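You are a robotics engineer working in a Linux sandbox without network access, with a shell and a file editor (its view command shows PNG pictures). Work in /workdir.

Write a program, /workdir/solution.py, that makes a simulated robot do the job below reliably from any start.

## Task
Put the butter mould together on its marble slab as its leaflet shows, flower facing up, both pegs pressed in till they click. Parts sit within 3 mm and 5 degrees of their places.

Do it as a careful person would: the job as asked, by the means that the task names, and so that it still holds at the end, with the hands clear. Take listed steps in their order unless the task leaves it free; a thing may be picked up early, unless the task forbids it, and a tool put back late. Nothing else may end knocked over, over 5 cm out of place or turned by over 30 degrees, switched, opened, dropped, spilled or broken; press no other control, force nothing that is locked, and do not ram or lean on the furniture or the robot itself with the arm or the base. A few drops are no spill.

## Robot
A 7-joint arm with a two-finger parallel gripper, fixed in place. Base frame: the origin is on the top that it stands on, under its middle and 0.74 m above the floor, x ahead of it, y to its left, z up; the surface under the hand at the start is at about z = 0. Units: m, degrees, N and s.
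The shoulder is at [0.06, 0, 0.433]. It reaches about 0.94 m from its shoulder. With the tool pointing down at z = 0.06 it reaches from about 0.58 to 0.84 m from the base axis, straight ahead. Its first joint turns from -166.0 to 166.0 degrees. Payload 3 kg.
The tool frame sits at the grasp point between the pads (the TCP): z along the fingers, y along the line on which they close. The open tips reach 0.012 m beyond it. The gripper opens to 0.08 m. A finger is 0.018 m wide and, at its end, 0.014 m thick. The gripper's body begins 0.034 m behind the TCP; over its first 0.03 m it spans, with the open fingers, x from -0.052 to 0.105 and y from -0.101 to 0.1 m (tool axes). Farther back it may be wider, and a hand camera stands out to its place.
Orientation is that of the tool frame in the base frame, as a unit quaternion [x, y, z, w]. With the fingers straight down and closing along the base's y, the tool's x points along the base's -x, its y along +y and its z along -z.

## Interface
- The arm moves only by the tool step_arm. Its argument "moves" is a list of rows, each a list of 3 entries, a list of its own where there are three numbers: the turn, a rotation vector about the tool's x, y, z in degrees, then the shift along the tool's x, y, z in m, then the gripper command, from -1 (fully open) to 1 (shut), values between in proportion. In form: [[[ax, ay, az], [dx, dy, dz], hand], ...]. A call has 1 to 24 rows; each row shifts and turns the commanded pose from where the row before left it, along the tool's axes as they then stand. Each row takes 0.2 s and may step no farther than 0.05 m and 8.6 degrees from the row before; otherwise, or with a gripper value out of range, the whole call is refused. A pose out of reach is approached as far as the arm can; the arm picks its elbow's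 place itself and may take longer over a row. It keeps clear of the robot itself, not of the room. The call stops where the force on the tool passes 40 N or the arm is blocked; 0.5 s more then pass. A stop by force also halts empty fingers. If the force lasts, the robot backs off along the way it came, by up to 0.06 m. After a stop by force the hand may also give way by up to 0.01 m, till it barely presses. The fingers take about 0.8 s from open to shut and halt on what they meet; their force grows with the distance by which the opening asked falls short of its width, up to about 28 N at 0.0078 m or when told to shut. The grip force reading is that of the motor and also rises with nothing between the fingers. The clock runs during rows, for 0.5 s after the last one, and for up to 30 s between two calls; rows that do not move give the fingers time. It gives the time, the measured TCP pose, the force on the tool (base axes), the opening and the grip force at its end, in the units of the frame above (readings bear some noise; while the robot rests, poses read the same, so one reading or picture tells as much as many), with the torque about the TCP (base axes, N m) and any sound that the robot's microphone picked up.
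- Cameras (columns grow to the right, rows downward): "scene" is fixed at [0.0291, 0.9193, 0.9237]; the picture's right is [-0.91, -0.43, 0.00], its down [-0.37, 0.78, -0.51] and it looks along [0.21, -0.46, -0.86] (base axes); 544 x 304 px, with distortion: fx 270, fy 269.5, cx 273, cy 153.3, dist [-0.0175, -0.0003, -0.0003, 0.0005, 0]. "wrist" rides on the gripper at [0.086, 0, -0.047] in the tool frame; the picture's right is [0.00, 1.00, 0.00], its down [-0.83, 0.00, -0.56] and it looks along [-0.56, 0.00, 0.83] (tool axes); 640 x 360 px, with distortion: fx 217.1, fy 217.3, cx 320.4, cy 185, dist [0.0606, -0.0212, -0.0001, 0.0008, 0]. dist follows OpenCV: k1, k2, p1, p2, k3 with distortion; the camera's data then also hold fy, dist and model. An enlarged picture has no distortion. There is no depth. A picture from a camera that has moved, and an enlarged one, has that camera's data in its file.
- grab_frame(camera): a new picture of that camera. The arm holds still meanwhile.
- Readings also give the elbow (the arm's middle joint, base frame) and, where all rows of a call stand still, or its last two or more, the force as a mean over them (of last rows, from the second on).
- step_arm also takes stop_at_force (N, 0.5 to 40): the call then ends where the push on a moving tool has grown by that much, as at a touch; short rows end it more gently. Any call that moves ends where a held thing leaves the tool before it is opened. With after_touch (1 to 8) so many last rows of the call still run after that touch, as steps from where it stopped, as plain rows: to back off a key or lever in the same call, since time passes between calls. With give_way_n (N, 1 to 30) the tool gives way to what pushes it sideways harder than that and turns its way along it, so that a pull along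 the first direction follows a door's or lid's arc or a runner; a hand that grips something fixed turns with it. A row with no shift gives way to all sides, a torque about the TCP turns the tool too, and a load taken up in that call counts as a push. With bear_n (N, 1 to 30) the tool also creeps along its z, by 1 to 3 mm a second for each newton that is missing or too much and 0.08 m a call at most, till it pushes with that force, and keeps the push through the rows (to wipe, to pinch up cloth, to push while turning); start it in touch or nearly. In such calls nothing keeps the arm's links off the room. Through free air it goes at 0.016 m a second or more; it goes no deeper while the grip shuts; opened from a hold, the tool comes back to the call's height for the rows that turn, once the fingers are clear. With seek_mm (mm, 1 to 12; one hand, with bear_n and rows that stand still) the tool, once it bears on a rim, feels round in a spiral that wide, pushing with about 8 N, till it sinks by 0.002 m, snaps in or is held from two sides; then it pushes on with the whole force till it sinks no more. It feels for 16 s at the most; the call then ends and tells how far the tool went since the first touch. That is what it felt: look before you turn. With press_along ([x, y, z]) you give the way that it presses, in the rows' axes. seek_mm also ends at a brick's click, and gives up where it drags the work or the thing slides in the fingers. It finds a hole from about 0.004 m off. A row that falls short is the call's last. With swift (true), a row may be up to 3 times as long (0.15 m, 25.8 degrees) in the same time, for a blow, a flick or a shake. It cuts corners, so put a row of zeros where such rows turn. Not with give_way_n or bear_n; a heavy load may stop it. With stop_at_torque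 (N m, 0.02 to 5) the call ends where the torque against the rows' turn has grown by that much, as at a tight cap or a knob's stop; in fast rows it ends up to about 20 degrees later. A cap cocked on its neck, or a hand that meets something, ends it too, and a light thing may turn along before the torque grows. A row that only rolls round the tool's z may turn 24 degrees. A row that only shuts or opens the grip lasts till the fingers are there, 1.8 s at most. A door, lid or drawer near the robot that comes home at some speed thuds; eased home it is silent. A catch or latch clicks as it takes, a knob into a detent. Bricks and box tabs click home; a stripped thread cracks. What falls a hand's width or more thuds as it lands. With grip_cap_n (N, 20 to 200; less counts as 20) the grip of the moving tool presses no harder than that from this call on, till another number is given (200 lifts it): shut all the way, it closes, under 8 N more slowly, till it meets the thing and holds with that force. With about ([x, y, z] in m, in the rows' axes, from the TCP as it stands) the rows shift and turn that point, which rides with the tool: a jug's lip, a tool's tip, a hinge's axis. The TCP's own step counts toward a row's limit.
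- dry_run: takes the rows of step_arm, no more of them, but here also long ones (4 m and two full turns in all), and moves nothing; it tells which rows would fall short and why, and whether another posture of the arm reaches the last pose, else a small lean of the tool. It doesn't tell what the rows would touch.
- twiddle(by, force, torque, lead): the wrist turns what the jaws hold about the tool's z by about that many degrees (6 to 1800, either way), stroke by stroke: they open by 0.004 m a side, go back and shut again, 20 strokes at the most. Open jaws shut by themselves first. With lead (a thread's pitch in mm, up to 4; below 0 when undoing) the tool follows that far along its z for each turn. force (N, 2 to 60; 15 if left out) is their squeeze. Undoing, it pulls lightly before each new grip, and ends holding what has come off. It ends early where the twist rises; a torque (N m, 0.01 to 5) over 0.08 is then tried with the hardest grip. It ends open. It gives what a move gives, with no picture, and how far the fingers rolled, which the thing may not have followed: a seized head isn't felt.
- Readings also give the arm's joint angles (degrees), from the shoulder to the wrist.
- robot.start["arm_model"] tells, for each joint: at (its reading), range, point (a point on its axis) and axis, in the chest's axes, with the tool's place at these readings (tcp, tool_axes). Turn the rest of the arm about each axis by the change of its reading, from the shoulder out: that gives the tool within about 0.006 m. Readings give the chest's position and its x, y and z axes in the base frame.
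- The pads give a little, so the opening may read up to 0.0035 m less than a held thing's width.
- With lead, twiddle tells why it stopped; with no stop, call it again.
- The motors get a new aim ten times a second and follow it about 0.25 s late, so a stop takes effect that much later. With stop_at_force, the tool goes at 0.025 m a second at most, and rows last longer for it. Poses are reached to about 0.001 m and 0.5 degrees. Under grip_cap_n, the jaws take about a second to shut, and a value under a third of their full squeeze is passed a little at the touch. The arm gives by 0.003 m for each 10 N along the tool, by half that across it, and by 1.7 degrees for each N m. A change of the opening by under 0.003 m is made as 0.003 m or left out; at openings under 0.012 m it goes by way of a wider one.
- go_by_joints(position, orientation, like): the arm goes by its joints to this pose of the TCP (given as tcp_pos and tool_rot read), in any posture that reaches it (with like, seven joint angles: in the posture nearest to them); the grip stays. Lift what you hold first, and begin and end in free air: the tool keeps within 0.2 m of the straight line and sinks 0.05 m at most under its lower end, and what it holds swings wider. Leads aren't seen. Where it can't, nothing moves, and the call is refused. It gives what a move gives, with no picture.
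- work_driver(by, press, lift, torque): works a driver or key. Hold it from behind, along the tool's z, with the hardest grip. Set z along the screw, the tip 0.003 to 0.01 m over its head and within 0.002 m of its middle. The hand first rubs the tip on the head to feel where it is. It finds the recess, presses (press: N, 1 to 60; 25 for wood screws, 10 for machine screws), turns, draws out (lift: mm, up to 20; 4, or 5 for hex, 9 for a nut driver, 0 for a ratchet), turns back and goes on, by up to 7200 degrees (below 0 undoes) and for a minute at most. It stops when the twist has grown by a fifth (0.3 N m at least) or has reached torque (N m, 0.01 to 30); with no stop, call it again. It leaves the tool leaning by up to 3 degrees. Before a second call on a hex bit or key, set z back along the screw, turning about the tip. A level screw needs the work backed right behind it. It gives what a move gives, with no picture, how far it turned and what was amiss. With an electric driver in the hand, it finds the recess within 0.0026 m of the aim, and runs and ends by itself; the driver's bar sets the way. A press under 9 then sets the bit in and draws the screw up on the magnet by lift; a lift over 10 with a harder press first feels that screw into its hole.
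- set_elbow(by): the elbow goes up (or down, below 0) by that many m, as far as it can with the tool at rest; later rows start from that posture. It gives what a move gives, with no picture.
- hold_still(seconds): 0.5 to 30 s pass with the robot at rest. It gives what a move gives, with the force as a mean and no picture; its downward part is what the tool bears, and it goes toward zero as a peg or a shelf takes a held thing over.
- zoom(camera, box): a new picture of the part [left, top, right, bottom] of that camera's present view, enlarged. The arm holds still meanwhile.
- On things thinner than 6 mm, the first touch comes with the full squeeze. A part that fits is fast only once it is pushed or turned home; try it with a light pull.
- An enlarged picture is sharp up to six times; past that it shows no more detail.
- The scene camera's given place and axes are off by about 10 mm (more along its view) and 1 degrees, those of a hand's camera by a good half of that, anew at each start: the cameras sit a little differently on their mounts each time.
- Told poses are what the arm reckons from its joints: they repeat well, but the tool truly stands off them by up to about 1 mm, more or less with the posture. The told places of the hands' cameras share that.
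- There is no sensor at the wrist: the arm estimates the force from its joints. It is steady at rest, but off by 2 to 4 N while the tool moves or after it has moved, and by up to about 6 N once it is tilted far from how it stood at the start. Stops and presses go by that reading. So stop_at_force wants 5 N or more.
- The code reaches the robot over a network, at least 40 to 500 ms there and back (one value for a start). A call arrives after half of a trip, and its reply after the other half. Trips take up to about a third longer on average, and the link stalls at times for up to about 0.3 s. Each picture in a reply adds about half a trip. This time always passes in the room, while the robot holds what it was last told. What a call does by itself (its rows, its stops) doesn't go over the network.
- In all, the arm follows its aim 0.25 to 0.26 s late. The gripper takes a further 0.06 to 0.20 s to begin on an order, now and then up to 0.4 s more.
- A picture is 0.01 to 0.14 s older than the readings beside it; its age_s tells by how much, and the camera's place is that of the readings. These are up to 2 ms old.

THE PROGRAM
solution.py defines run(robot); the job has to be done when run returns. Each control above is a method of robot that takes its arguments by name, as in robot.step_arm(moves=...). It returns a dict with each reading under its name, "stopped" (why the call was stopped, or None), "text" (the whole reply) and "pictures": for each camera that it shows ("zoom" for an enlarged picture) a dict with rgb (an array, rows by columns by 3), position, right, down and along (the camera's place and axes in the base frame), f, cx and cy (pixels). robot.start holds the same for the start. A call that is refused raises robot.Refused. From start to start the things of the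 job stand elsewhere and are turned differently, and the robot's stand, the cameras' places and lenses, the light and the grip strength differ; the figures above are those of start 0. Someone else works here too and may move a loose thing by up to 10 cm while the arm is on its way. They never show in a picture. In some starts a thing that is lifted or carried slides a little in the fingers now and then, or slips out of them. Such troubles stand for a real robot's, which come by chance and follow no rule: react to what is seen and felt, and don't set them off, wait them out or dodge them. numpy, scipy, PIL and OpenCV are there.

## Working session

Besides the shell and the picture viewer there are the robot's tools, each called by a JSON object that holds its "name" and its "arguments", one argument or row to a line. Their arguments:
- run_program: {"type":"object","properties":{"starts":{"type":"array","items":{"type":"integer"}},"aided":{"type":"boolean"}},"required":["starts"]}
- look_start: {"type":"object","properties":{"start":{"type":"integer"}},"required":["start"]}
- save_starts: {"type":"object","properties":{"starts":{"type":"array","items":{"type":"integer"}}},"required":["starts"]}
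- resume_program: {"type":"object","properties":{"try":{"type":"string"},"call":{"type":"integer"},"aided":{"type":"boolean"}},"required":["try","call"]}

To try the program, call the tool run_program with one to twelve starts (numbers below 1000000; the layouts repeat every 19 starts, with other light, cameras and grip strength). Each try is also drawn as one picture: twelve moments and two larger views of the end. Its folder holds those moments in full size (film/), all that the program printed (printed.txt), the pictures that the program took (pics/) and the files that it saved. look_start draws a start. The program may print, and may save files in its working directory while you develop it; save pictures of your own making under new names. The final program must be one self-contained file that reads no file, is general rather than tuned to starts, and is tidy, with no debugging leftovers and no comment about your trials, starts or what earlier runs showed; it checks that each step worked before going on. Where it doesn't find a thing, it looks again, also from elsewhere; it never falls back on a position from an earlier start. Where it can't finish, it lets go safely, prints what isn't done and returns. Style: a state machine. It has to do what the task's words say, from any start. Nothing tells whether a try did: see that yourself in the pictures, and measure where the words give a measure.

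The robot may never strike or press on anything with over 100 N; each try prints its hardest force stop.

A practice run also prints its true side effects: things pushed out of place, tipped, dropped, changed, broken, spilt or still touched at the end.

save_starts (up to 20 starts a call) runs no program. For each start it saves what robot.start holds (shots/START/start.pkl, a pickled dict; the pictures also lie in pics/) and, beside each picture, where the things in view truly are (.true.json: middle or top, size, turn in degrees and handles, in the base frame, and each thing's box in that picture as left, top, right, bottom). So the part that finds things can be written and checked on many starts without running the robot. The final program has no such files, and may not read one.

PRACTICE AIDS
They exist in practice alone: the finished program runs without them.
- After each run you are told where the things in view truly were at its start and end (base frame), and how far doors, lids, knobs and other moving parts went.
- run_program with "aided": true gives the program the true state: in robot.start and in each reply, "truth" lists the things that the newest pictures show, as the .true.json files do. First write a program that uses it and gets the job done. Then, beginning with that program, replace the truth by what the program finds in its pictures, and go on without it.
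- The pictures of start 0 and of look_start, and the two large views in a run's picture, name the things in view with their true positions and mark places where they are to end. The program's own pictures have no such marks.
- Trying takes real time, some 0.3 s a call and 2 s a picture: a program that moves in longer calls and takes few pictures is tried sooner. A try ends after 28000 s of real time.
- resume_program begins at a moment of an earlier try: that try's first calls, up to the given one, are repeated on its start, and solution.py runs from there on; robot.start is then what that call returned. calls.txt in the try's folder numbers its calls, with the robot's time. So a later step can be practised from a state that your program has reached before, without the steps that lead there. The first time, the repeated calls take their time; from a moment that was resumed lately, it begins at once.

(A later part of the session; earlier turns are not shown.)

```bash
cd /workdir; cat src/c_arm.py src/e_route.py
```

```text
# ------------------------------------------------------------------------------------------ arm

CAMERA_IN_TOOL = shift(86, 0, -47.7) @ spin(-34.2 * Y) @ spin(90 * Z)
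FULL_OPENING = 80.
# Of the gap between the aim and the pose reached, a share outlasts a move, and so does all beyond the arm's play.
LASTING_SHARE, PLAY = .35, .45
PALM = Boxes.around([block(19, 101, (-62, -35)), block(25, 102, (-108, -62)), block(38, 98, (-150, -108)),
                     block(46, 46, (-165, -108)), block((-53, -26), 18, (-82, -42)),
                     block((72, 106), 16, (-74, -38)), block((26, 80), 8, (-102, -58))])
WRIST_BOXES = Boxes.around([block((-132, 48), 54, (-80, 50))])
FOREARM_BOXES = Boxes.around([block(52, (40, 128), (-130, 52)), block(55, (-55, 95), (-260, -100))])
STAND = (Boxes.around([block((-200, 150), (-120, 220), (70, 100)), block((-95, 60), 85, (100, 240)),
                       block((-185, -115), (135, 205), (100, 1200))])
         + pillar(122, (0, 70)) + pillar(72, (100, 200)).moved(shift(60)) + pillar(57, (200, 490)).moved(shift(60)))
FIXED = STAND + Boxes.around([block(1500, 1500, (-50, 0))])


def fingers(opening):
    inner = opening / 2
    return Boxes.around(mirrored(block(9, (inner, inner + 14), (-8, 12)),
                                 block(10.5, (inner + 2, inner + 26), (-34, -8)), axis=Y))


def camera_pose(picture):
    pose = shift(*np.multiply(picture['position'], 1e3))
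    pose[:3, :3] = Rotation.from_matrix(np.transpose([picture[axis] for axis in ('right', 'down', 'along')])).as_matrix()
    return pose


class Arm:
    """Moves the tool and keeps track of the pose that it was last told to take. Poses are those of the pictures."""

    def __init__(self, robot):
        self.robot, self.command, self.loaded, self.clicks = robot, -1., False, 0
        tool = camera_pose(robot.start['pictures']['wrist']) @ inverse(CAMERA_IN_TOOL)
        self.offset = tool[:3, 3] - np.multiply(robot.start['tcp_pos'], 1e3)
        self.read(robot.start)
        self.aim = self.pose

    def read(self, reading):
        self.pose = shift(*np.multiply(reading['tcp_pos'], 1e3) + self.offset)
        self.pose[:3, :3] = Rotation.from_quat(reading['tool_rot']).as_matrix()
        self.joints = np.array(reading['joint angles'], float)
        self.opening = reading['gripper_width'] * 1e3
        self.clicks += 'snap' in str(reading.get('heard'))
        self.stopped = reading['stopped'] or ''
        short = any('out of reach' in key for key in reading)
        if self.stopped or short:
            self.aim = self.pose
        if self.loaded and ('left the tool' in self.stopped or self.opening < 5):
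            self.loaded = False
            raise Slipped('the part slipped out of the fingers')
        if short and not self.stopped:
            raise NoWay('the arm falls short of a pose')

    def rows(self, poses, pace, turn):
        rows, here = [], self.aim
        for goal in poses:
            start, (far, angle) = here, apart(here, goal)
            count = max(1, math.ceil(far / pace), math.ceil(angle / turn))
            for i in range(count):
                there = between(start, goal, (i + 1) / count)
                step = inverse(here) @ there
                rows.append([turn_of(step).tolist(), (step[:3, 3] / 1e3).tolist(), self.command])
                here = there
        return rows

    def follow(self, poses, pace=45., **options):
        """Goes through these poses in straight lines; tells whether it got to the last."""
        rows = self.rows(poses, pace, 8.4)
        for first in range(0, len(rows), 24):
            self.read(self.robot.step_arm(moves=rows[first:first + 24], **options))
            if self.stopped:
                return False
        self.aim = poses[-1]
        return True

    def move(self, pose, pace=20.):
        """Goes straight to a pose through free air, unless it is there already."""
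        far, angle = apart(self.aim, pose)
        if (far > 2.5 or angle > 1) and not self.follow([pose], pace):
            raise Upset('the arm was stopped on its way')

    def feel_to(self, pose, force, pace=3.):
        """Goes slowly to a pose unless it meets this force; tells how far short it ends."""
        lasting = max(LASTING_SHARE, 1 - PLAY / (apart(self.aim, self.pose)[0] + 1e-6))
        start, goal = self.aim, between(pose, pose @ inverse(self.pose) @ self.aim, lasting)
        if not self.follow([goal], pace, stop_at_force=force) and "row's line" in self.stopped:
            way = (goal - start)[:3, 3]
            self.aim = between(start, goal, np.clip((self.pose - start)[:3, 3] @ way / (way @ way + 1e-6), 0, 1))
        return np.linalg.norm(pose[:3, 3] - self.pose[:3, 3])

    def reaches(self, pose):
        """Whether the robot itself finds the straight way to a pose within its reach."""
        return 'fall short' not in self.robot.dry_run(moves=self.rows([pose], 4000, 360))['text']

    def take_posture(self, joints):
        """Turns the joints to these angles; where the robot refuses that, the tool is led the same way."""
        way = link_frames(np.linspace(self.joints, joints, 7))[-1][1:]
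        try:
            self.read(self.robot.go_by_joints(
                position=((way[-1, :3, 3] - self.offset) / 1e3).tolist(),
                orientation=Rotation.from_matrix(way[-1, :3, :3]).as_quat().tolist(), like=joints.tolist()))
            self.aim = between(way[-1], self.pose, bool(self.stopped))
        except self.robot.Refused:
            self.follow(way)
        if self.stopped:
            raise Upset('the arm was stopped on its way')

    def set_jaws(self, opening):
        self.command = float(np.clip(1 - 2 * opening / FULL_OPENING, -1, 1))
        self.read(self.robot.step_arm(moves=[[[0, 0, 0], [0, 0, 0], self.command]]))


# --------------------------------------------------------------------------------------- routes

MARGIN = 20.
EASY_LOW, EASY_HIGH = np.array([(-150, -40, -40, 45, -140, 0, -195), (150, 80, 40, 167, 140, 140, 105)])


def arm_clearance(joints, hand, obstacles):
    links = zip((FOREARM_BOXES, WRIST_BOXES, hand), link_frames(joints)[-3:])
    return np.min([boxes.clearance(frames, obstacles) for boxes, frames in links], 0)


def lifted(pose, joints, hand, obstacles, room):
    """The lowest pose straight above this one at which the hand has so much room, with its posture."""
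    path, costs = glide(joints[None], 11 * GLIDE_STEP * Z)
    easy = np.isfinite(costs[:, 0]) | np.isinf(awkwardness(joints[None]))
    path = [joints, *path[:easy.cumprod().sum(), 0]]
    rises = GLIDE_STEP * np.arange(len(path))
    poses = np.array([shift(z=rise) @ pose for rise in rises])
    best = (hand.clearance(poses, obstacles, room + 1) - rises / 20).argmax()
    return poses[best], path[best]


def hops(corners, strides):
    """The postures on the way through some, such that no joint turns by more than its stride at a time."""
    return np.concatenate([np.linspace(a, b, 1 + math.ceil((np.abs(b - a) / strides).max()))[1:]
                           for a, b in itertools.pairwise(corners)])


def postures_above(joints, low, high, random):
    """Postures near a given one, within limits, that raise the hand by various heights without swinging it much."""
    tool, chosen = link_frames(joints[None])[-1][0], [joints]
    for rise in range(25, 250, 25):
        tries = np.clip(chosen[-1] + random.normal(0, 4, (500, 7)), low, high)
        tools = link_frames(tries)[-1]
        misses = (np.linalg.norm(tools[:, :3, 3] - tool[:3, 3] - rise * Z, axis=1) + .2 * np.abs(tries - joints).sum(1)
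                  + 50 * np.linalg.norm(tools[:, :3, :3] - tool[:3, :3], axis=(1, 2)))
        chosen.append(tries[misses.argmin()])
    return np.array(chosen)


def route(first, last, hand, obstacles, random):
    """The postures of a short, low and clear way from one posture of the arm to another.

    It is the shortest path through postures strewn round the direct way. A leg is checked only when it is
    needed, and the postures at the ends of a blocked leg become less attractive.
    """
    ends = np.array([first, last])
    tips, at_ends = link_frames(ends)[-1][:, :3, 3], arm_clearance(ends, hand, obstacles)
    least = np.minimum(at_ends - 1.5, at_ends * .45)

    def clear(joints):
        away = np.linalg.norm(link_frames(joints)[-1][:, None, :3, 3] - tips, axis=2)
        return arm_clearance(joints, hand, obstacles) >= np.minimum(MARGIN, (least + .1 * away).min(1))

    @cache
    def passable(a, b):
        return clear(hops(nodes[[a, b]], 2.5)).all()

    low, high = np.minimum(EASY_LOW, ends.min(0)), np.maximum(EASY_HIGH, ends.max(0))
    above = [postures_above(end, low, high, random) for end in ends]
    shares = random.uniform(0, 1, (160, 1))
    strewn = (1 - shares) * random.choice(above[0], 160) + shares * random.choice(above[1], 160)
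    strewn += random.uniform(0, 1.5, (160, 1)) * random.normal((0, -8, 0, 0, 0, 0, 0), (10, 12, 5, 14, 10, 14, 14), (160, 7))
    strewn = np.concatenate([above[0][1:], above[1][1:], np.clip(strewn, low, high)])
    nodes = np.concatenate([ends, strewn[clear(strewn)]])
    heights = link_frames(nodes)[-1][:, 2, 3]
    costs = np.linalg.norm((nodes[:, None] - nodes) * (1, 1.5, 1, 1.5, .7, .7, .5), axis=2) + 12 + (heights[:, None] + heights) / 25
    for _ in range(400):
        before, way = dijkstra(costs, indices=1, return_predecessors=True)[1], [0]
        while before[way[-1]] >= 0:
            way.append(before[way[-1]])
        if way[-1] != 1:
            break
        blocked = [(a, b) for a, b in itertools.pairwise(way) if not passable(min(a, b), max(a, b))]
        if not blocked:
            return hops(nodes[way], (60, 45, 60, 45, 70, 70, 150))
        for a, b in blocked:
            costs[a, b] = costs[b, a] = np.inf
            costs[[a, b]] += 12 * (np.array([[a], [b]]) > 1)
    raise NoWay('there is no clear way for the arm')


def viewpoints(target, distances, joints, hand, obstacles, random):
    """Poses from which the hand's camera sees a place from different sides, one for each distance."""
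    chosen, sights = [], []
    for distance in distances:
        poses = []
        for yaw, pitch in itertools.product(np.arange(0, 360, 30) + random.uniform(0, 30), (0, 15, 30)):
            camera = hand_pose((0, 0, 0), yaw, pitch) @ CAMERA_IN_TOOL
            poses.append(hand_pose(target - distance * camera[:3, 2] - camera[:3, 3], yaw, pitch))
        choices = []
        for pose, room in zip(poses, hand.clearance(np.array(poses), obstacles, 40)):
            there, cost = posture(pose) if room >= 40 else (None, np.inf)
            if cost < 2.5 and arm_clearance(there, hand, obstacles)[0] > MARGIN:
                sight = np.append((pose @ CAMERA_IN_TOOL)[:3, 2], .35 * pose[:3, 1])
                novelty = min((np.linalg.norm(sight - other) for other in sights), default=0)
                choices.append((min(novelty, .8) - .2 * cost - np.abs(there - joints).max() / 500 + random.uniform(0, .1), there, pose, sight))
        if choices:
            _, joints, pose, sight = max(choices, key=lambda choice: choice[0])
            chosen.append(pose)
            sights.append(sight)
    return chosen
```

```bash
cd /workdir; cat src/h_job.py
```

```text
# ------------------------------------------------------------------------------------------ job

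MOST_SETBACKS = 30
SEEN = .5
PLACE_TOLERANCE = np.array([2.5, 3.])
# For each try at putting a part in, how far the aim is shifted along the camera's sight and across it.
NUDGES = (0, 0), (0, 0), (1.1, 0), (-1.1, 0), (0, .9), (0, -.9)


class Job:
    """The state machine. Each state is a method that returns the next state."""

    def __init__(self, robot):
        self.robot, self.arm, self.eye, self.scene = robot, Arm(robot), Eye(), Scene()
        self.random = np.random.default_rng(0)
        self.wide = View(robot.start['pictures']['wrist'], fingers(self.arm.opening), self.eye)
        self.views, self.leads, self.shunned = [], [], []
        self.transfer, self.calibrated, self.setbacks, self.sweeps, self.tries = None, False, 0, 0, 0

    def run(self):
        state = self.survey
        while state and self.setbacks < MOST_SETBACKS:
            try:
                state = state()
            except (Trouble, self.robot.Refused, ValueError, IndexError) as trouble:
                print(f'{state.__name__}: {trouble}')
                self.setbacks += 1
                state = self.recover(trouble)
        self.wind_up()

    def recover(self, trouble):
        """The state that gets the job going again."""
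        if isinstance(trouble, SlabLost) or not self.calibrated:
            return self.survey
        if self.transfer and not isinstance(trouble, Slipped):
            self.shunned.append((self.transfer.goal if self.arm.loaded else self.transfer.part).pose @ self.transfer.hold)
        if isinstance(trouble, Upset):
            self.leads = [self.arm.pose[:3, 3]]
            at_mould = self.scene.filled and np.linalg.norm((self.leads[0] - self.scene.slab.centre)[:2]) < 180
            return self.inspect if at_mould else self.choose
        return self.inspect if isinstance(trouble, Stuck) else self.choose

    def wind_up(self):
        """Sets down what may still be in the fingers, takes the hand clear and tells what is not done."""
        arm = self.arm
        if arm.loaded:
            with suppress(Trouble, self.robot.Refused):
                part = self.held[0]
                goals = rest_goals(self.scene, part)
                self.transfer = plan_transfer(part, goals, [], self.scene.obstacles(), [], self.transfer) or self.transfer
                if not self.transfer.goal.place:
                    self.go(self.above_goal(30))
        with suppress(Trouble, self.robot.Refused):
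            if arm.loaded:
                arm.feel_to(shift(z=-arm.pose[2, 3]) @ arm.pose, 7)
                self.let_go()
            arm.move(shift(z=max(0, 240 - arm.aim[2, 3])) @ arm.aim)
        for place in self.scene.empty:
            print(f'not done: a {place.shape.name} is not in its place')
        for place in self.scene.unpressed:
            print(f'not done: a {place.shape.name} is not pressed home')

    # ------------------------------------------------------------------------- moving and looking

    @property
    def held(self):
        """The part in the fingers, as a list of one or none."""
        return [Thing(self.transfer.part.shape, self.arm.pose @ inverse(self.transfer.hold))] if self.arm.loaded else []

    def with_held(self, boxes):
        """Some boxes of the tool together with those of the part that it holds."""
        return sum((part.boxes.moved(inverse(self.arm.pose)) for part in self.held), boxes)

    @property
    def hand(self):
        return self.with_held(hand_boxes(self.arm.opening))

    def go(self, tool, *ways):
        """Rises till the hand is clear, goes over by the joints and comes down to the end of the first way from a pose.

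        The arm then stands so that it can go straight to that pose, and on by any of the ways.
        """
        arm, hand, obstacles = self.arm, self.hand, self.scene.obstacles()
        stations, cost = posture(tool, ways)
        if np.isinf(cost):
            raise NoWay('a pose is out of reach')
        goal, last = (shift(*ways[0]) @ tool, stations[1]) if ways else (tool, stations[0])
        for room in (MARGIN, MARGIN, 2 * MARGIN, 3 * MARGIN):
            with suppress(NoWay):
                arm.move(lifted(arm.aim, arm.joints, hand, obstacles, room)[0])
            with suppress(NoWay):
                for joints in route(arm.joints, lifted(goal, last, hand, obstacles, room)[1], hand, obstacles, self.random):
                    arm.take_posture(joints)
                return arm.move(goal)
        raise NoWay('there is no clear way for the arm')

    def picture(self, points=None, show_held=False):
        """A picture of the hand's camera at rest, enlarged round some points if they are given."""
        time.sleep(.35)
        if points is None:
            picture = self.robot.grab_frame(camera='wrist')['pictures']['wrist']
        else:
            picture = self.robot.zoom(camera='wrist', box=self.wide.box_round(points, self.arm.pose))['pictures']['zoom']
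        in_the_way = fingers(self.arm.opening)
        view = View(picture, in_the_way if show_held else self.with_held(in_the_way), self.eye)
        self.arm.pose = view.tool
        return view

    def look_from(self, poses, points=None):
        views = []
        for pose in poses:
            with suppress(NoWay):
                self.go(pose)
                views.append(self.picture(points))
        if not views:
            raise NoWay('there is no place to look from')
        return views

    def look_round(self, spot, radius, distances):
        """Enlarged pictures of the surroundings of a spot, from several sides."""
        rim = np.array([spot + radius * towards(angle) for angle in range(0, 360, 30)])
        return self.look_from(viewpoints(spot, distances, self.arm.joints, self.hand, self.scene.obstacles(), self.random), rim)

    def sweep(self):
        """Wide pictures from high over the table, from other places each time."""
        self.sweeps += 1
        angles = np.arange(-84, 85, 28) + 14 * (self.sweeps % 3 - 1)
        stops = zip(angles, itertools.cycle([(380, 30), (540, 25)][::(-1) ** self.sweeps]))
        poses = [hand_pose(SHOULDER * (1, 1, 0) + reach * towards(angle) + 400 * Z, angle, pitch) for angle, (reach, pitch) in stops]
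        self.views = self.look_from(poses[::-1] if azimuth(self.arm.pose[:3, 3]) > 0 else poses)

    # ------------------------------------------------------------------------------------ finding

    def survey(self):
        """Looks over the whole table for the slab."""
        self.sweep()
        self.scene.find_slab(self.views)
        return self.inspect if self.calibrated else self.calibrate

    def calibrate(self):
        """Learns from the slab how the camera truly sits, and maps the table."""
        scene, slab = self.scene, self.scene.slab
        near = self.look_round(slab.centre, 150, (440, 440, 440))
        self.eye.mount = np.eye(4)
        self.eye.mount, slab.pose = first_mount(slab, near, [])
        if self.eye.calibrate(slab, near, [], (4, 2.5)) > SEEN * .7:
            scene.find_fixtures(self.views + near)
            scene.map_table(self.views)
            near += self.look_round(slab.centre, 130, (280, 280, 200))
            self.calibrated = self.eye.calibrate(slab, near + self.views, scene.around(), (3, 2, 1.5)) > SEEN
        if not self.calibrated:
            raise SlabLost('the slab does not fit its pictures')
        self.leads = scene.wood_spots(self.views)
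        return self.search

    def search(self):
        """Looks closely at the next place that may hold missing parts."""
        scene = self.scene
        if not self.leads:
            self.setbacks += 4
            self.sweep()
            scene.find_fixtures(self.views)
            self.leads = scene.wood_spots(self.views)
        if not self.leads:
            raise Trouble(f'no {scene.missing[0].name} was found')
        spot = self.leads.pop(0) * (1, 1, 0) + 40 * Z
        scene.find_parts(self.look_round(spot, 190, (360, 360, 360)), spot, thorough=self.setbacks > 0)
        if not scene.missing:
            self.leads = []
        return self.search if scene.missing and (self.leads or self.sweeps < 2) else self.choose

    # ------------------------------------------------------------------------------------- taking

    def candidates(self):
        """The parts of which one has to be moved next: what lies on the slab, else those of the present step."""
        scene = self.scene
        return self.held or scene.uncovered(scene.litter or [part for part in scene.loose if part.shape is scene.empty[0].shape])

    def goals_for(self, part):
        """A part goes to the mould if it is its turn and nothing lies in the way there; else it is put aside."""
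        scene = self.scene
        if part.shape is scene.empty[0].shape and all(other is part for other in scene.litter):
            return seat_goals(scene, scene.next_places)
        return rest_goals(scene, part)

    def plan(self, parts, aside=()):
        """The easiest transfer of one of these parts, as if some others were not there. None if there is no way."""
        scene, plans, held = self.scene, [], self.transfer if self.arm.loaded else None
        for regrip, part in itertools.product((False, True), parts):
            goals = self.goals_for(part)
            if goals and not (regrip and (not goals[0].place or any(plan.cost < 8 for plan in plans))):
                rests = rest_goals(scene, part) if regrip else []
                plans += filter(None, [plan_transfer(part, goals, rests, scene.obstacles(part, *aside), self.shunned, held)])
        return min(plans, key=lambda plan: plan.cost, default=None)

    def choose(self):
        """Plans how to bring a part to its place for the next step of the leaflet."""
        scene, loaded = self.scene, self.arm.loaded
        if scene.unpressed and not loaded:
            return self.press
        if not scene.empty:
            return self.inspect
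        if not loaded and (self.leads or not self.candidates()):
            return self.search
        transfer, self.tries = self.plan(self.candidates()), 0
        if not transfer and not loaded:
            return self.make_room
        if not transfer:
            self.setbacks += 4
            raise NoWay(f'there is no way to bring the {self.transfer.part.shape.name} to its place')
        self.transfer = transfer
        return self.bring if loaded else self.approach

    def make_room(self):
        """For a part that cannot be taken, plans to put a neighbour aside or to drag the part to a better place."""
        scene, parts = self.scene, self.candidates()
        self.setbacks += 1
        for count, part in itertools.product(range(4), parts):
            aside = sorted(scene.loose, key=lambda other: np.linalg.norm(other.centre - part.centre))[1:1 + count]
            drag = plan_drag(part, self.goals_for(part), scene.obstacles(part, *aside), self.shunned)
            if drag and not aside:
                self.transfer = drag
                return self.approach
            if aside and (drag or self.plan([part], aside)):
                self.transfer = self.plan(aside[-1:]) or self.plan(aside)
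                if self.transfer:
                    return self.approach
        self.setbacks += 3
        self.leads, self.transfer = [part.centre for part in parts], None
        raise NoWay(f'there is no way to take the {parts[0].shape.name}')

    def approach(self):
        """Goes up to the part and checks that it still stands as it did."""
        scene, transfer, part = self.scene, self.transfer, self.transfer.part
        tool = part.pose @ transfer.hold
        self.arm.set_jaws(transfer.width + TAKING_SPARE)
        if transfer.width:
            self.go(tool, *ways_off(tool, 50)[::-1])
        else:
            self.go(tool, 40 * Z, (transfer.goal.pose - part.pose)[:3, 3])
        views = [self.picture(part.surroundings)]
        found, fit = examine(part, views, scene.things(part), np.array([4, 4, 1, 1, 1, 3]))
        found = settled(found, views, scene.things(part))
        if fit.support < SEEN or max(misfit(part.shape, found.pose, part.pose)) > 6:
            scene.loose.remove(part)
            self.leads.insert(0, part.centre)
            raise Trouble(f'the {part.shape.name} is not where it was')
        part.pose = found.pose
        return self.grip if transfer.width else self.drag

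    def drag(self):
        """Bears on the part with the shut fingertips and draws it along."""
        arm, transfer, part = self.arm, self.transfer, self.transfer.part
        tool = part.pose @ transfer.hold
        self.leads = [transfer.goal.pose[:3, 3]]
        arm.set_jaws(0)
        arm.move(shift(z=15) @ tool)
        arm.feel_to(shift(z=-5) @ tool, 6, 2)
        arm.aim = arm.pose
        arm.follow([shift(*(transfer.goal.pose - part.pose)[:2, 3]) @ arm.aim], 5, bear_n=9, press_along=(-arm.aim[2, :3]).tolist())
        arm.move(shift(z=40) @ arm.pose)
        return self.search

    def grip(self):
        arm, transfer = self.arm, self.transfer
        part, tool = transfer.part, transfer.part.pose @ transfer.hold
        arm.move(tool @ shift(z=-STAND_OFF))
        if not arm.reaches(tool):
            raise NoWay(f'the {part.shape.name} is out of reach')
        if arm.feel_to(tool, 9, 5) < 3:
            arm.set_jaws(0)
            arm.loaded = abs(arm.opening + .6 - transfer.width) < 3.5
        if not arm.loaded:
            arm.set_jaws(transfer.width + TAKING_SPARE)
            arm.move(tool @ shift(z=-STAND_OFF), 15)
            self.leads = [part.centre]
            raise Trouble(f'the fingers did not close squarely on the {part.shape.name}')
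        self.scene.loose.remove(part)
        return self.bring

    # ------------------------------------------------------------------------------------ placing

    def above_goal(self, height):
        """The pose of the tool that holds the part so high over its goal."""
        tool = self.transfer.goal.pose @ self.transfer.hold
        across = unit(tool[:3, 1] * (1, 1, 0))
        return shift(*np.dot(NUDGES[self.tries], [np.cross(across, Z), across]) + height * Z) @ tool

    def bring(self):
        goal = self.transfer.goal
        self.go(self.above_goal(0), *ways_off(self.above_goal(0), goal.hover + 15))
        if not self.arm.reaches(self.above_goal(0)):
            raise NoWay(f'the place for the {self.transfer.part.shape.name} is out of reach')
        return self.align if goal.place else self.put_down

    def measure(self):
        """Finds how the part sits in the fingers and where the mould stands; tells the doubt about the latter."""
        scene, transfer, part = self.scene, self.transfer, self.held[0]
        both = np.concatenate([carry(pose, part.shape.corners) for pose in (part.pose, scene.in_place(transfer.goal.place).pose)])
        views = [self.picture(None, True), self.picture(both, True)]
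        part, turn = self.held[0], 4 if part.shape is PLUNGER else .7
        for doubt in ((3, 1, 3, .7, 4, turn), (9, 1, 9, 1.5, 12, turn)):
            in_hand = locate([part], views, scene.things(), self.arm.pose, np.array(doubt))
            if in_hand.support > SEEN + .1:
                break
        if in_hand.support < SEEN * .7:
            raise Trouble(f'the {part.shape.name} cannot be made out in the fingers')
        part.pose = in_hand.motion @ part.pose
        if part.shape is PEG:
            part = leaned(part, self.picture(part.pose[None, :3, 3], True))
        transfer.hold = inverse(part.pose) @ self.arm.pose
        for view in views:
            view.hand += Boxes(part.boxes.poses, part.boxes.halves + 3)
        mould = locate(scene.mould(), views, scene.around(), shift(*scene.slab.centre), np.array([2, 2, 1.5, .2, .2, 1]))
        if mould.support < SEEN:
            raise Stuck('the mould does not look as it should')
        scene.slab.pose, transfer.goal.pose = mould.motion @ scene.slab.pose, mould.motion @ transfer.goal.pose
        self.supports = in_hand.support, mould.support, mould.doubt[:2].max()
        return mould.doubt[:2].max()

    def look_past(self):
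        """Measures from one side, where the part in the fingers does not hide the ends of the slab."""
        arm, here = self.arm, self.arm.aim
        sides = np.array([shift(*way * unit(here[:3, 1] * (1, 1, 0))) @ here for way in (50, -50)])
        for pose, room in zip(sides, self.hand.clearance(sides, self.scene.obstacles())):
            if room > 6 and arm.reaches(pose):
                arm.move(pose, 12)
                self.measure()
                return arm.move(here, 12)

    def align(self):
        """Brings the part down to the rim of its place, gate by gate, by looking at both."""
        arm, transfer, gates = self.arm, self.transfer, self.transfer.goal.gates
        for look in range(3 + 2 * len(gates)):
            before = transfer.hold
            doubt = self.measure()
            if max(apart(before, transfer.hold)) > 7:
                self.setbacks += 1
                return self.choose
            if doubt > .15 and not look:
                self.look_past()
            gate = self.above_goal(gates[0])
            if np.linalg.norm((gate - arm.pose)[:3, 3] * (1, 1, .3)) < .7 + .12 * look and apart(arm.pose, gate)[1] < .8:
                gates.pop(0)
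                if not gates:
                    break
            arm.feel_to(self.above_goal(gates[0]), 9, 5)
        return self.insert

    def insert(self):
        """Lowers the part into its place. A peg needs a firm push once it is in its hole."""
        arm, goal = self.arm, self.transfer.goal
        if goal.place.shape is PEG:
            entered = arm.feel_to(self.above_goal(goal.hover - 25), 8) < 4 and arm.feel_to(self.above_goal(-2), 30) < 20
        else:
            beyond, slack = (0, 1) if goal.drop else (1.5, 4)
            end = self.above_goal(-beyond)
            entered = arm.feel_to(end, 9) < slack or not arm.stopped
            if not entered:
                arm.aim = arm.pose
                entered = arm.feel_to(shift(z=end[2, 3] - arm.pose[2, 3]) @ arm.pose, 9) < slack or not arm.stopped
        if entered:
            return self.release
        arm.follow([self.above_goal(goal.hover)], 10)
        self.tries = (self.tries + 1) % len(NUDGES)
        if self.tries:
            return self.align
        self.setbacks += 1
        raise Stuck(f'the {goal.place.shape.name} does not go into its place')

    def let_go(self):
        """Opens the jaws as wide as there is room for, and draws them back."""
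        arm, width = self.arm, self.transfer.width
        arm.loaded = False
        way, obstacles = np.array([arm.pose @ shift(z=-back) for back in (0, 20, 40)]), self.scene.obstacles()
        openings = [opening for opening in np.minimum(width + np.array([36, 27, 18]), FULL_OPENING)
                    if fingers(opening).clearance(way, obstacles).min() > 3]
        arm.set_jaws(max(openings, default=width + LEAVING_SPARE))
        with suppress(NoWay):
            arm.follow([arm.aim @ shift(z=-STAND_OFF)], 12)

    def put_down(self):
        """Sets the part on the table, to be taken anew."""
        self.arm.feel_to(self.above_goal(-10), 7)
        self.scene.loose += self.held
        self.let_go()
        return self.choose

    def release(self):
        place = self.transfer.goal.place
        self.let_go()
        self.scene.filled.append(place)
        if place.shape is PEG:
            self.scene.unpressed.append(place)
            return self.press
        return self.verify

    def press(self):
        """Presses a peg in with the shut fingertips till it clicks."""
        arm, scene, place = self.arm, self.scene, self.scene.unpressed[0]
        arm.set_jaws(0)
        if arm.opening > 3:
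            arm.set_jaws(FULL_OPENING / 2)
            raise Upset('something was still between the fingers')
        tool = fingertips_on(carry(scene.in_place(place).pose, PEG.size * Z), scene.obstacles())
        if tool is None:
            self.setbacks += 4
            raise Stuck('the fingertips cannot get to the peg')
        self.go(tool, 32 * Z)
        clicks = arm.clicks
        for aside in (0 * X, *(1.5 * towards(angle) for angle in (0, 180, 90, 270))):
            arm.feel_to(shift(*aside - 15 * Z) @ tool, 36, 2)
            print('press', arm.clicks - clicks, (arm.pose - tool)[:3, 3])
            if arm.clicks > clicks or (arm.stopped and -5 < (arm.pose - tool)[2, 3] < 2.5):
                scene.unpressed.remove(place)
            arm.follow([shift(z=35) @ tool], 15)
            if place not in scene.unpressed:
                return self.choose
        self.setbacks += 3
        raise Stuck('the peg does not click')

    # ----------------------------------------------------------------------------------- checking

    def astray(self, place, views):
        """The part of a place as the pictures show it, if they show that it is not in that place."""
        scene, raised = self.scene, place in self.scene.unpressed
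        part, others = scene.in_place(place), scene.mould(place) + scene.around()
        _, in_place = examine(part, views, others, np.array([1, 1, .5, .5, .5, 1]), refine)
        leans = (0, -7, 7) if part.shape in (LONG_BOARD, SHORT_BOARD) else (0,)
        fits = [examine(Thing(part.shape, part.pose @ spin(lean * X)), views, others, np.array([2, 2, 2 + 3 * raised, 1.5, 1.5, 2]))
                for lean in leans]
        found, fit = max(fits, key=lambda pair: pair[1].evidence)
        found.pose[2, 3] += max(0, part.centre[2] - found.centre[2])
        off = np.array(misfit(part.shape, found.pose, part.pose))
        print('check', part.shape.name, (inverse(part.pose) @ found.pose)[:3, 3].round(1), round(off[1], 1), round(fit.support, 2), round(fit.evidence), round(in_place.evidence))
        if fit.support < SEEN:
            return found if fit.evidence < -5 else None
        shifted = (off > PLACE_TOLERANCE + (20 * raised, 0)).any() and fit.evidence > 1.1 * in_place.evidence + 12
        return found if shifted else None

    def verify(self):
        """Checks from where the hand is that the part has stayed in its place, and its neighbours in theirs."""
        scene = self.scene
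        view = self.picture(scene.in_place(self.transfer.goal.place).surroundings)
        in_order = all(scene.locked(place) or not self.astray(place, [view]) for place in scene.filled[::-1])
        return self.choose if in_order else self.inspect

    def inspect(self):
        """Checks from several sides where the slab is, and that all that was put on it is in its place."""
        scene = self.scene
        views = self.look_round(scene.slab.centre + 40 * Z, 140, (280, 280, 280))
        slab, fit = examine(scene.slab, views, scene.mould()[1:] + scene.around(), np.array([4, 4, 1, .2, .2, 2]))
        if fit.support < SEEN:
            raise SlabLost('the slab is not where it was')
        scene.slab = slab
        for place in scene.filled[::-1]:
            part = None if scene.locked(place) else self.astray(place, views)
            if part:
                print(f'inspect: a {place.shape.name} is not in its place')
                self.setbacks += 2
                scene.vacate(place)
                if part.support > SEEN + .2:
                    scene.loose.append(part)
                else:
                    self.leads = [slab.centre]
                break
        return self.choose if scene.empty or scene.unpressed else None


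def run(robot):
    Job(robot).run()
```

```bash
cd /workdir; cat src/f_scene.py src/g_plan.py
```

```text
# ---------------------------------------------------------------------------------------- scene

def overview(views, colour, cell, height):
    """The hull of a colour over all that the arm can reach."""
    return Hull(views, colour, (-300, -950, 4), (1000, 950, height), cell)


def upright(shape):
    return [shift(z=6 * bool(shape.pinches)) @ shape.stances()[0]]


def lying(shape):
    return [shift(z=height) @ stance for stance in shape.stances() for height in (3, 22, 96)]


def leaning(shape):
    poses = [spin(angle * towards(side)) @ stance for stance in shape.stances() for side in range(0, 360, 90) for angle in (15, 35)]
    return [shift(z=6 - carry(pose, shape.corners)[:, 2].min()) @ pose for pose in poses]


class Scene:
    """What is known about the table and the things on it. The places of the mould are in the slab's frame."""

    def __init__(self):
        self.places = [Thing(shape, seat) for shape, seats in STEPS for seat in seats]
        self.slab, self.filled, self.unpressed, self.loose, self.fixtures = None, [], [], [], []
        self.unknown = Boxes.around([block(1200, 1200, (0, 280))])
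        self.ground = self.table = self.bare = None

    @property
    def empty(self):
        return [place for place in self.places if place not in self.filled]

    @property
    def missing(self):
        """The shapes of the parts that have not been found."""
        shapes = [place.shape for place in self.empty]
        for part in self.loose:
            with suppress(ValueError):
                shapes.remove(part.shape)
        return shapes

    def in_place(self, place):
        return Thing(place.shape, self.slab.pose @ place.pose)

    @property
    def next_places(self):
        """The empty places of the present step of the leaflet."""
        return [place for place in self.empty if place.shape is self.empty[0].shape]

    @property
    def litter(self):
        """The loose parts that lie on the slab."""
        room = Boxes.around([block(100, 42, (24, 200))])
        return [part for part in self.loose if room.clearance(self.slab.pose[None], part.boxes)[0] < 0]

    def covers(self, part):
        """The loose parts that are in the way as a part is lifted."""
        way = np.array([shift(z=rise) @ part.pose for rise in (10, 20, 35)])
        return [other for other in self.loose if other is not part and part.shape.boxes.clearance(way, other.boxes).min() < -3]

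    def uncovered(self, parts):
        """Those parts that lie free, or else those that have to go first to free them."""
        for _ in STEPS:
            free = [part for part in parts if not self.covers(part)]
            if free or not parts:
                return free
            parts = self.covers(parts[0])
        return parts

    def rests_on(self, upper, lower):
        """Whether the part of one place keeps that of another from being taken out."""
        later = self.places.index(upper) > self.places.index(lower) and upper.shape is not lower.shape
        return later and (lower.shape not in (YOKE, PEG) or apart(upper.pose, lower.pose)[0] < 60)

    def locked(self, place):
        """Whether a peg that has clicked holds the part of a place fast."""
        return any(other.shape is PEG and other not in self.unpressed and (other is place or self.rests_on(other, place))
                   for other in self.filled)

    def vacate(self, place):
        """Takes a place as empty, and all that rests on its part as loose."""
        upper = [other for other in self.filled if self.rests_on(other, place)]
        self.loose += map(self.in_place, upper)
        self.filled, self.unpressed = ([other for other in places if other not in (place, *upper)]
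                                       for places in (self.filled, self.unpressed))

    def mould(self, without=None):
        return [self.slab, *(self.in_place(place) for place in self.filled if place is not without)] if self.slab else []

    def around(self, *without):
        """The things that are not part of the mould."""
        return [thing for thing in self.fixtures + self.loose if thing not in without]

    def things(self, *without):
        return self.mould() + self.around(*without)

    def obstacles(self, *without):
        return sum((thing.boxes for thing in self.things(*without)), FIXED + self.unknown)

    @property
    def empty_holders(self):
        return [holder for holder in self.fixtures if holder.shape is HOLDER
                and all(np.linalg.norm((part.centre - holder.centre)[:2]) > 15 for part in self.loose)]

    def count(self, shape):
        return sum(thing.shape is shape for thing in self.fixtures)

    def find_slab(self, views):
        """Finds the slab with what is on it in wide pictures, each taken alone, as the camera's mount may not be known yet."""
        guesses = overview(views, 'white', 8, 60).guesses(SLAB, upright(SLAB), 5)
        fits = []
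        for pose in (guess @ half for guess in guesses for half in SLAB.symmetries[:1 + bool(self.filled)]):
            mould = [Thing(SLAB, pose), *(Thing(place.shape, pose @ place.pose) for place in self.filled)]
            fits += [(pose, locate(mould, [view], [], shift(*mould[0].centre), np.array([12, 12, 7, .6, .6, 5])))
                     for view in views if view.shows(view.project(mould[0].centre), 30)]
        fits = [(pose, fit) for pose, fit in fits if fit.support > .55]
        if not fits:
            raise SlabLost('the slab was not found')
        pose, fit = max(fits, key=lambda pair: pair[1].evidence)
        self.slab = Thing(SLAB, fit.motion @ pose)

    def find_fixtures(self, views):
        for shape, number, cell, height in ((LEAFLET, 1, 16, 320), (TRAY, 2, 6, 9)):
            if self.count(shape) < number:
                hull = overview(views, shape.colour, cell, height)
                for thing in self.fixtures:
                    hull.remove(thing)
                self.fixtures += recognise([shape] * (number - self.count(shape)), hull, views, self.things(), upright)

    def map_table(self, views):
        """Finds the table's top, the bare part of it, and what stands on it besides the known things."""
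        green, blue = (overview(views, colour, 10, 5) for colour in ('green', 'blue'))
        self.ground, self.bare = green.points[:, :, 0], green.filled[..., 0] > .7
        _, patches, sizes, _ = cv2.connectedComponentsWithStats(cv2.morphologyEx(self.bare.astype(np.uint8), cv2.MORPH_OPEN, np.ones((5, 5))))
        areas = sizes[:, cv2.CC_STAT_AREA] * (np.arange(len(sizes)) > 0)
        points = np.concatenate([self.ground[areas[patches] > areas.max() / 10],
                                 *(carry(thing.pose, thing.shape.corners) for thing in self.things())])
        middle, size, yaw = cv2.minAreaRect(points[:, :2].astype(np.float32))
        self.table = shift(*middle) @ spin(yaw * Z), np.array(size) / 2
        odd = self.on_table(self.ground, 0) & ((green.share + blue.share < .3) & (green.seeing > 1))[..., 0]
        odd = cv2.morphologyEx(odd.astype(np.uint8), cv2.MORPH_OPEN, np.ones((5, 5)))[::3, ::3] > 0
        height = 120 if self.count(LEAFLET) else 280
        cells = np.array([shift(x, y, height / 2) for x, y, _ in self.ground[::3, ::3][odd]]).reshape(-1, 4, 4)
        self.unknown = Boxes(cells, np.tile((20, 20, height / 2), (len(cells), 1)))
        self.explain()

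    def room_at(self, points, *without):
        """How far places on the table are from the known things and the robot's stand."""
        known = sum((thing.boxes for thing in self.things(*without)), STAND)
        posts = np.array([shift(*point[:2]) for point in points]).reshape(-1, 4, 4)
        return Boxes.around([block(1, 1, (1, 120))]).clearance(posts, known, 160)

    def explain(self):
        """Drops those unknown obstacles that have turned out to be known things."""
        still = self.room_at(self.unknown.poses[:, :3, 3]) > 45
        self.unknown = Boxes(self.unknown.poses[still], self.unknown.halves[still])

    def on_table(self, points, inset):
        pose, half = self.table
        return (np.abs(carry(inverse(pose), points)[..., :2]) < half - inset).all(-1)

    def stray_wood(self, hull, margin):
        """Leaves in a hull only what is over the table and is none of the known things."""
        hull.filled *= self.on_table(hull.points, 2 * margin)
        for thing in self.things():
            if thing.shape.colour != 'blue':
                hull.remove(thing, margin if thing.shape is not LEAFLET else 15)
        return hull

    def wood_spots(self, views):
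        """The places where the pictures show wood that is not accounted for, those near the slab first."""
        hull = self.stray_wood(overview(views, 'wood', 10, 35), 12)
        amount = cv2.GaussianBlur(hull.filled.max(2), (0, 0), 6)
        spots = hull.points[:, :, -1][(amount == cv2.dilate(amount, np.ones((21, 21)))) & (amount > .006)]
        return sorted(spots, key=lambda spot: np.linalg.norm(spot - self.slab.centre))

    def find_parts(self, views, spot, thorough):
        """Finds anew the parts round a spot. Where there are too many of a kind, those that fit best are kept."""
        self.loose = [part for part in self.loose if np.linalg.norm((part.centre - spot)[:2]) > 170]
        hull = self.stray_wood(Hull(views, 'wood', (*spot[:2] - 240, 2), (*spot[:2] + 240, 150), 4), 3)
        wanted = [place.shape for place in self.empty]
        for rests in (upright, lying, leaning)[:3 if thorough else 1]:
            found = recognise(wanted if rests is upright else self.missing, hull, views, self.things(), rests)
            for part in found:
                part.pose = settled(part, views, self.things() + [other for other in found if other is not part]).pose
                stand = {PEG: HOLDER, LONG_BOARD: RAILS, SHORT_BOARD: RAILS}.get(part.shape)
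                if stand and slant(part.pose[:3, 2]) < 5 and abs(part.pose[2, 3] - 8) < 3 and not self.filled:
                    self.fixtures.append(Thing(stand, part.pose.copy()))
            parts = sorted(self.loose + found, key=lambda part: -part.support)
            self.loose = [part for shape in dict.fromkeys(wanted)
                          for part in [part for part in parts if part.shape is shape][:wanted.count(shape)]]
        self.explain()

    def free_spots(self, part):
        """A few bare places, well within reach, where a part may be put down."""
        points = self.ground[::2, ::2][self.bare[::2, ::2]] * (1, 1, 0)
        room = cv2.distanceTransform(self.bare.astype(np.uint8), cv2.DIST_L2, 5)[::2, ::2][self.bare[::2, ::2]] * 10
        room = np.minimum(room + 20, self.room_at(points, part))
        merit = (room - .5 * np.abs(np.linalg.norm((points - SHOULDER)[:, :2], axis=1) - 480)
                 - .1 * np.linalg.norm(points - part.centre, axis=1))
        merit[room < 45 + part.shape.size.max() / 4] = -np.inf
        spots = []
        while len(spots) < 3 and merit.max(initial=-np.inf) > -np.inf:
            spots.append(points[merit.argmax()])
            merit[np.linalg.norm(points - spots[-1], axis=1) < 130] = -np.inf
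        return spots


# --------------------------------------------------------------------------------------- grasps

STAND_OFF = 65.
TAKING_SPARE, LEAVING_SPARE = 22., 9.


def hand_boxes(opening):
    return PALM + fingers(min(opening, FULL_OPENING))


@dataclass
class Holds:
    """Ways of holding a part: the tool's poses in the part's frame, the widths there and how insecure each is."""
    poses: np.ndarray
    widths: np.ndarray
    costs: np.ndarray

    def with_another(self, pose, width):
        return Holds(np.append(self.poses, [pose], 0), np.append(self.widths, width), np.append(self.costs, 0))


@cache
def holds_of(shape):
    def depths(poses, points):
        return shape.depth(points @ poses[:, :3, :3].transpose(0, 2, 1) + poses[:, None, :3, 3])

    kept = []
    for pinch in shape.pinches:
        along = X if abs(pinch.axis[2]) > .5 else Z
        frame = np.eye(4)
        frame[:3, :3] = np.column_stack([np.cross(pinch.axis, along), pinch.axis, along])
        poses = np.array([shift(*place) @ frame @ spin(angle * Y) @ spin(roll * Z)
                          for place in pinch.places for angle in range(0, 360, 10) for roll in (0, 180)])
        poses = poses[PALM.clearance(poses, shape.boxes) > 4]
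        inner = min(pinch.width + LEAVING_SPARE, FULL_OPENING) / 2
        poses = poses[depths(poses, grid((-9, 0, 9), both_ways(inner), range(12, -60, -8))).min(1) > .5]
        pads = [grid(np.linspace(-8, 8, 7), [side], np.linspace(-7, 11, 10)) for side in both_ways(pinch.width / 2 - 1.5)]
        contact = np.min([ramp(depths(poses, pad), 1, -1).mean(1) for pad in pads], 0)
        contact /= contact.max()
        kept += [(pose, pinch.width, 2.5 * (1 - share) ** 2) for pose, share in zip(poses, contact) if share > .17]
    return Holds(*map(np.array, zip(*kept)))


def hand_costs(part, holds, obstacles, spare):
    """How awkward each way of holding a part is where it stands; infinite where the hand has no room."""
    tools = part.pose @ holds.poses
    tilt, slope = np.degrees(np.arccos(np.clip(-tools[:, 2, 2], -1, 1))), np.degrees(np.arcsin(np.clip(tools[:, 2, 1], -1, 1)))
    lever = np.linalg.norm((tools[:, :3, 3] - part.centre)[:, :2], axis=1)
    costs = holds.costs / 2 + (tilt / 45) ** 2 + (slope / 20) ** 2 + (lever / 60) ** 2 * (.2 + part.shape.volume / 1e5)
    costs[(tilt > 92) | (np.abs(slope) > 50)] = np.inf
    for width in np.unique(holds.widths):
        for boxes, least, ample in ((fingers(min(width + spare, FULL_OPENING)), .9, 3), (PALM, 2.5, 14)):
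            for back in (0, STAND_OFF / 2):
                index = np.flatnonzero((holds.widths == width) & np.isfinite(costs))
                gap = boxes.clearance(tools[index] @ shift(z=-back), obstacles, ample)
                costs[index] += np.where(gap < least, np.inf, .4 * ramp(gap, ample, least))
    return costs


def ways_off(tool, rise):
    """The two ways by which the hand comes to a part or leaves it: straight up, and back along the fingers."""
    return [rise * Z, -STAND_OFF * tool[:3, 2]]


def arm_cost(tool, ways, obstacles):
    """How awkward it is for the arm to take a pose of the tool and to follow some straight ways from it."""
    joints, cost = posture(tool, ways)
    if np.isinf(cost):
        return cost
    forearm, wrist, _ = link_frames(joints)[-3:]
    gap = min(FOREARM_BOXES.clearance(forearm, obstacles).min(), WRIST_BOXES.clearance(wrist, obstacles).min())
    return np.inf if gap < 5 else cost + ramp(gap, 25, 5)


@dataclass
class Goal:
    """Where a part is let go: its pose, and the place in the mould that it then drops into, by so much."""
    pose: np.ndarray
    place: Thing = None
    drop: float = 0.

    @property
    def gates(self):
        return [gate - self.drop for gate in self.place.shape.gates]

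    @property
    def hover(self):
        """How far above it the part is well clear."""
        return self.gates[0] + 5 if self.place else 15.


@dataclass
class Transfer:
    part: Thing
    hold: np.ndarray
    width: float
    goal: Goal
    cost: float


def plan_transfer(part, goals, rests, obstacles, shunned, held=None):
    """The first leg of the easiest way to bring a part to a goal, if need be by way of rests on the table.

    The cost of the arm's posture is taken as middling until a promising way needs it. None if there is no way.
    """
    shape, middling, regrip = part.shape, .7, 3.
    holds = holds_of(shape).with_another(held.hold, held.width) if held else holds_of(shape)
    stops = [Goal(part.pose), *goals, *rests]
    costs = np.array([hand_costs(Thing(shape, stop.pose), holds, obstacles, LEAVING_SPARE if stop.place else TAKING_SPARE)
                      for stop in stops]) + middling
    checked = np.zeros(costs.shape, bool)
    for stop, row in zip(stops, costs):
        if stop.place:
            lenses = (shift(z=stop.hover) @ stop.pose @ holds.poses @ CAMERA_IN_TOOL)[:, :3, 3]
            foot = stop.pose[:3, 3] + (10 - stop.drop) * Z
            row += stop.drop / 6 + apart(part.pose, stop.pose)[1] / 180
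            row[np.isfinite(row)] += hidden(lenses[np.isfinite(row)], foot, [obstacles.planes()])
    if held:
        costs[0, :-1], costs[0, -1], checked[0, -1] = np.inf, 0, True
    ends, possible = np.arange(1, 1 + len(goals)), np.isfinite(costs)
    tools = np.concatenate([stop.pose @ holds.poses[row] for stop, row in zip(stops, possible)])
    for _ in range(1500):
        values = np.full(len(stops), np.inf)
        values[ends] = 0
        for _ in range(4 if rests else 1):
            onward = (costs + values[:, None]).min(0)
            values[1 + len(goals):] = regrip + (costs[1 + len(goals):] + onward).min(1)
        if not np.isfinite((costs[0] + onward).min()):
            break
        steps, here = [], 0
        while here not in ends:
            hold = (costs[here] + onward).argmin()
            steps += [(here, hold), (here := (costs[:, hold] + values).argmin(), hold)]
        unchecked = [step for step in steps if not checked[step]]
        if not unchecked:
            there, hold = steps[1]
            return Transfer(part, holds.poses[hold], holds.widths[hold], stops[there], sum(costs[step] for step in steps))
        for stop, hold in unchecked:
            tool = stops[stop].pose @ holds.poses[hold]
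            failures = sum(max(apart(tool, other)) < 17 for other in shunned)
            rise = max(50, stops[stop].hover + 15)
            alike = np.isfinite(costs) & ~checked
            alike[alike] = np.abs(tools[alike[possible]] - tool).max((1, 2)) < .01
            costs[alike] += arm_cost(tool, ways_off(tool, rise), obstacles) - middling + 2.5 * failures
            checked |= alike
    return None


def seat_goals(scene, places):
    return [Goal(shift(z=drop) @ scene.slab.pose @ place.pose @ symmetry, place, drop)
            for place in places for symmetry in place.shape.symmetries for drop in place.shape.drops]


def rest_goals(scene, part):
    """Where a part may be put aside: steadily on a free spot or, for a peg, in an empty holder."""
    rests = [(shift(*spot) @ spin(azimuth(spot) * Z), stance) for spot in scene.free_spots(part) for stance in part.shape.stances(6)]
    rests += [(holder.pose, np.eye(4)) for holder in scene.empty_holders if part.shape is PEG]
    return [Goal(spot @ spin(yaw * Z) @ stance) for spot, stance in rests for yaw in range(0, 360, 45)]


def fingertips_on(point, obstacles, way=0 * Z):
    """The easiest pose of the tool in which the shut fingertips bear on a point from above and can go a way; or None."""
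    tools = np.array([hand_pose(point, yaw, pitch) @ shift(9 * np.sign(pitch), 0, -12)
                      for yaw in range(0, 360, 15) for pitch in both_ways(0, 10, 20, 30, 45)])
    for start in (shift(z=30), np.eye(4), shift(*way)):
        tools = tools[(PALM.clearance(start @ tools, obstacles) > 6) & (fingers(0).clearance(start @ tools, obstacles) > -5)]
    costs = [arm_cost(tool, [40 * Z, way], obstacles) + slant(-tool[:3, 2]) / 8 for tool in tools]
    return tools[np.argmin(costs)] if np.isfinite(costs).any() else None


def plan_drag(part, goals, obstacles, shunned):
    """How to drag a part that lies flat, by the fingertips, to where it can be taken. None if there is no way."""
    heights = carry(part.pose, part.shape.corners)[:, 2]
    spots = [np.append((part.centre + along * part.pose[:3, 0])[:2], heights.max())
             for along in part.shape.size[0] * np.array([0, .2, -.2, .35, -.35])]
    spots = [spot for spot in spots if part.shape.depth(carry(inverse(part.pose), spot)) < 2 and np.ptp(heights) < 30]
    drags = []
    for way in (length * towards(angle) for length in (40, 60, 85) for angle in range(0, 360, 20) if spots):
        path = np.array([shift(*share * way + 4 * Z) @ part.pose for share in (.25, .5, .75, 1)])
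        moved = Thing(part.shape, shift(*way) @ part.pose)
        then = part.shape.boxes.clearance(path, obstacles).min() > 1 and plan_transfer(moved, goals, [], obstacles, shunned)
        if then:
            drags.append((then.cost + np.linalg.norm(way) / 150, way, moved))
    for (cost, way, moved), spot in itertools.product(sorted(drags, key=lambda drag: drag[0])[:4], spots):
        tool = fingertips_on(spot, obstacles, way)
        if tool is not None:
            return Transfer(part, inverse(part.pose) @ tool, 0, Goal(moved.pose), cost)
    return None
```

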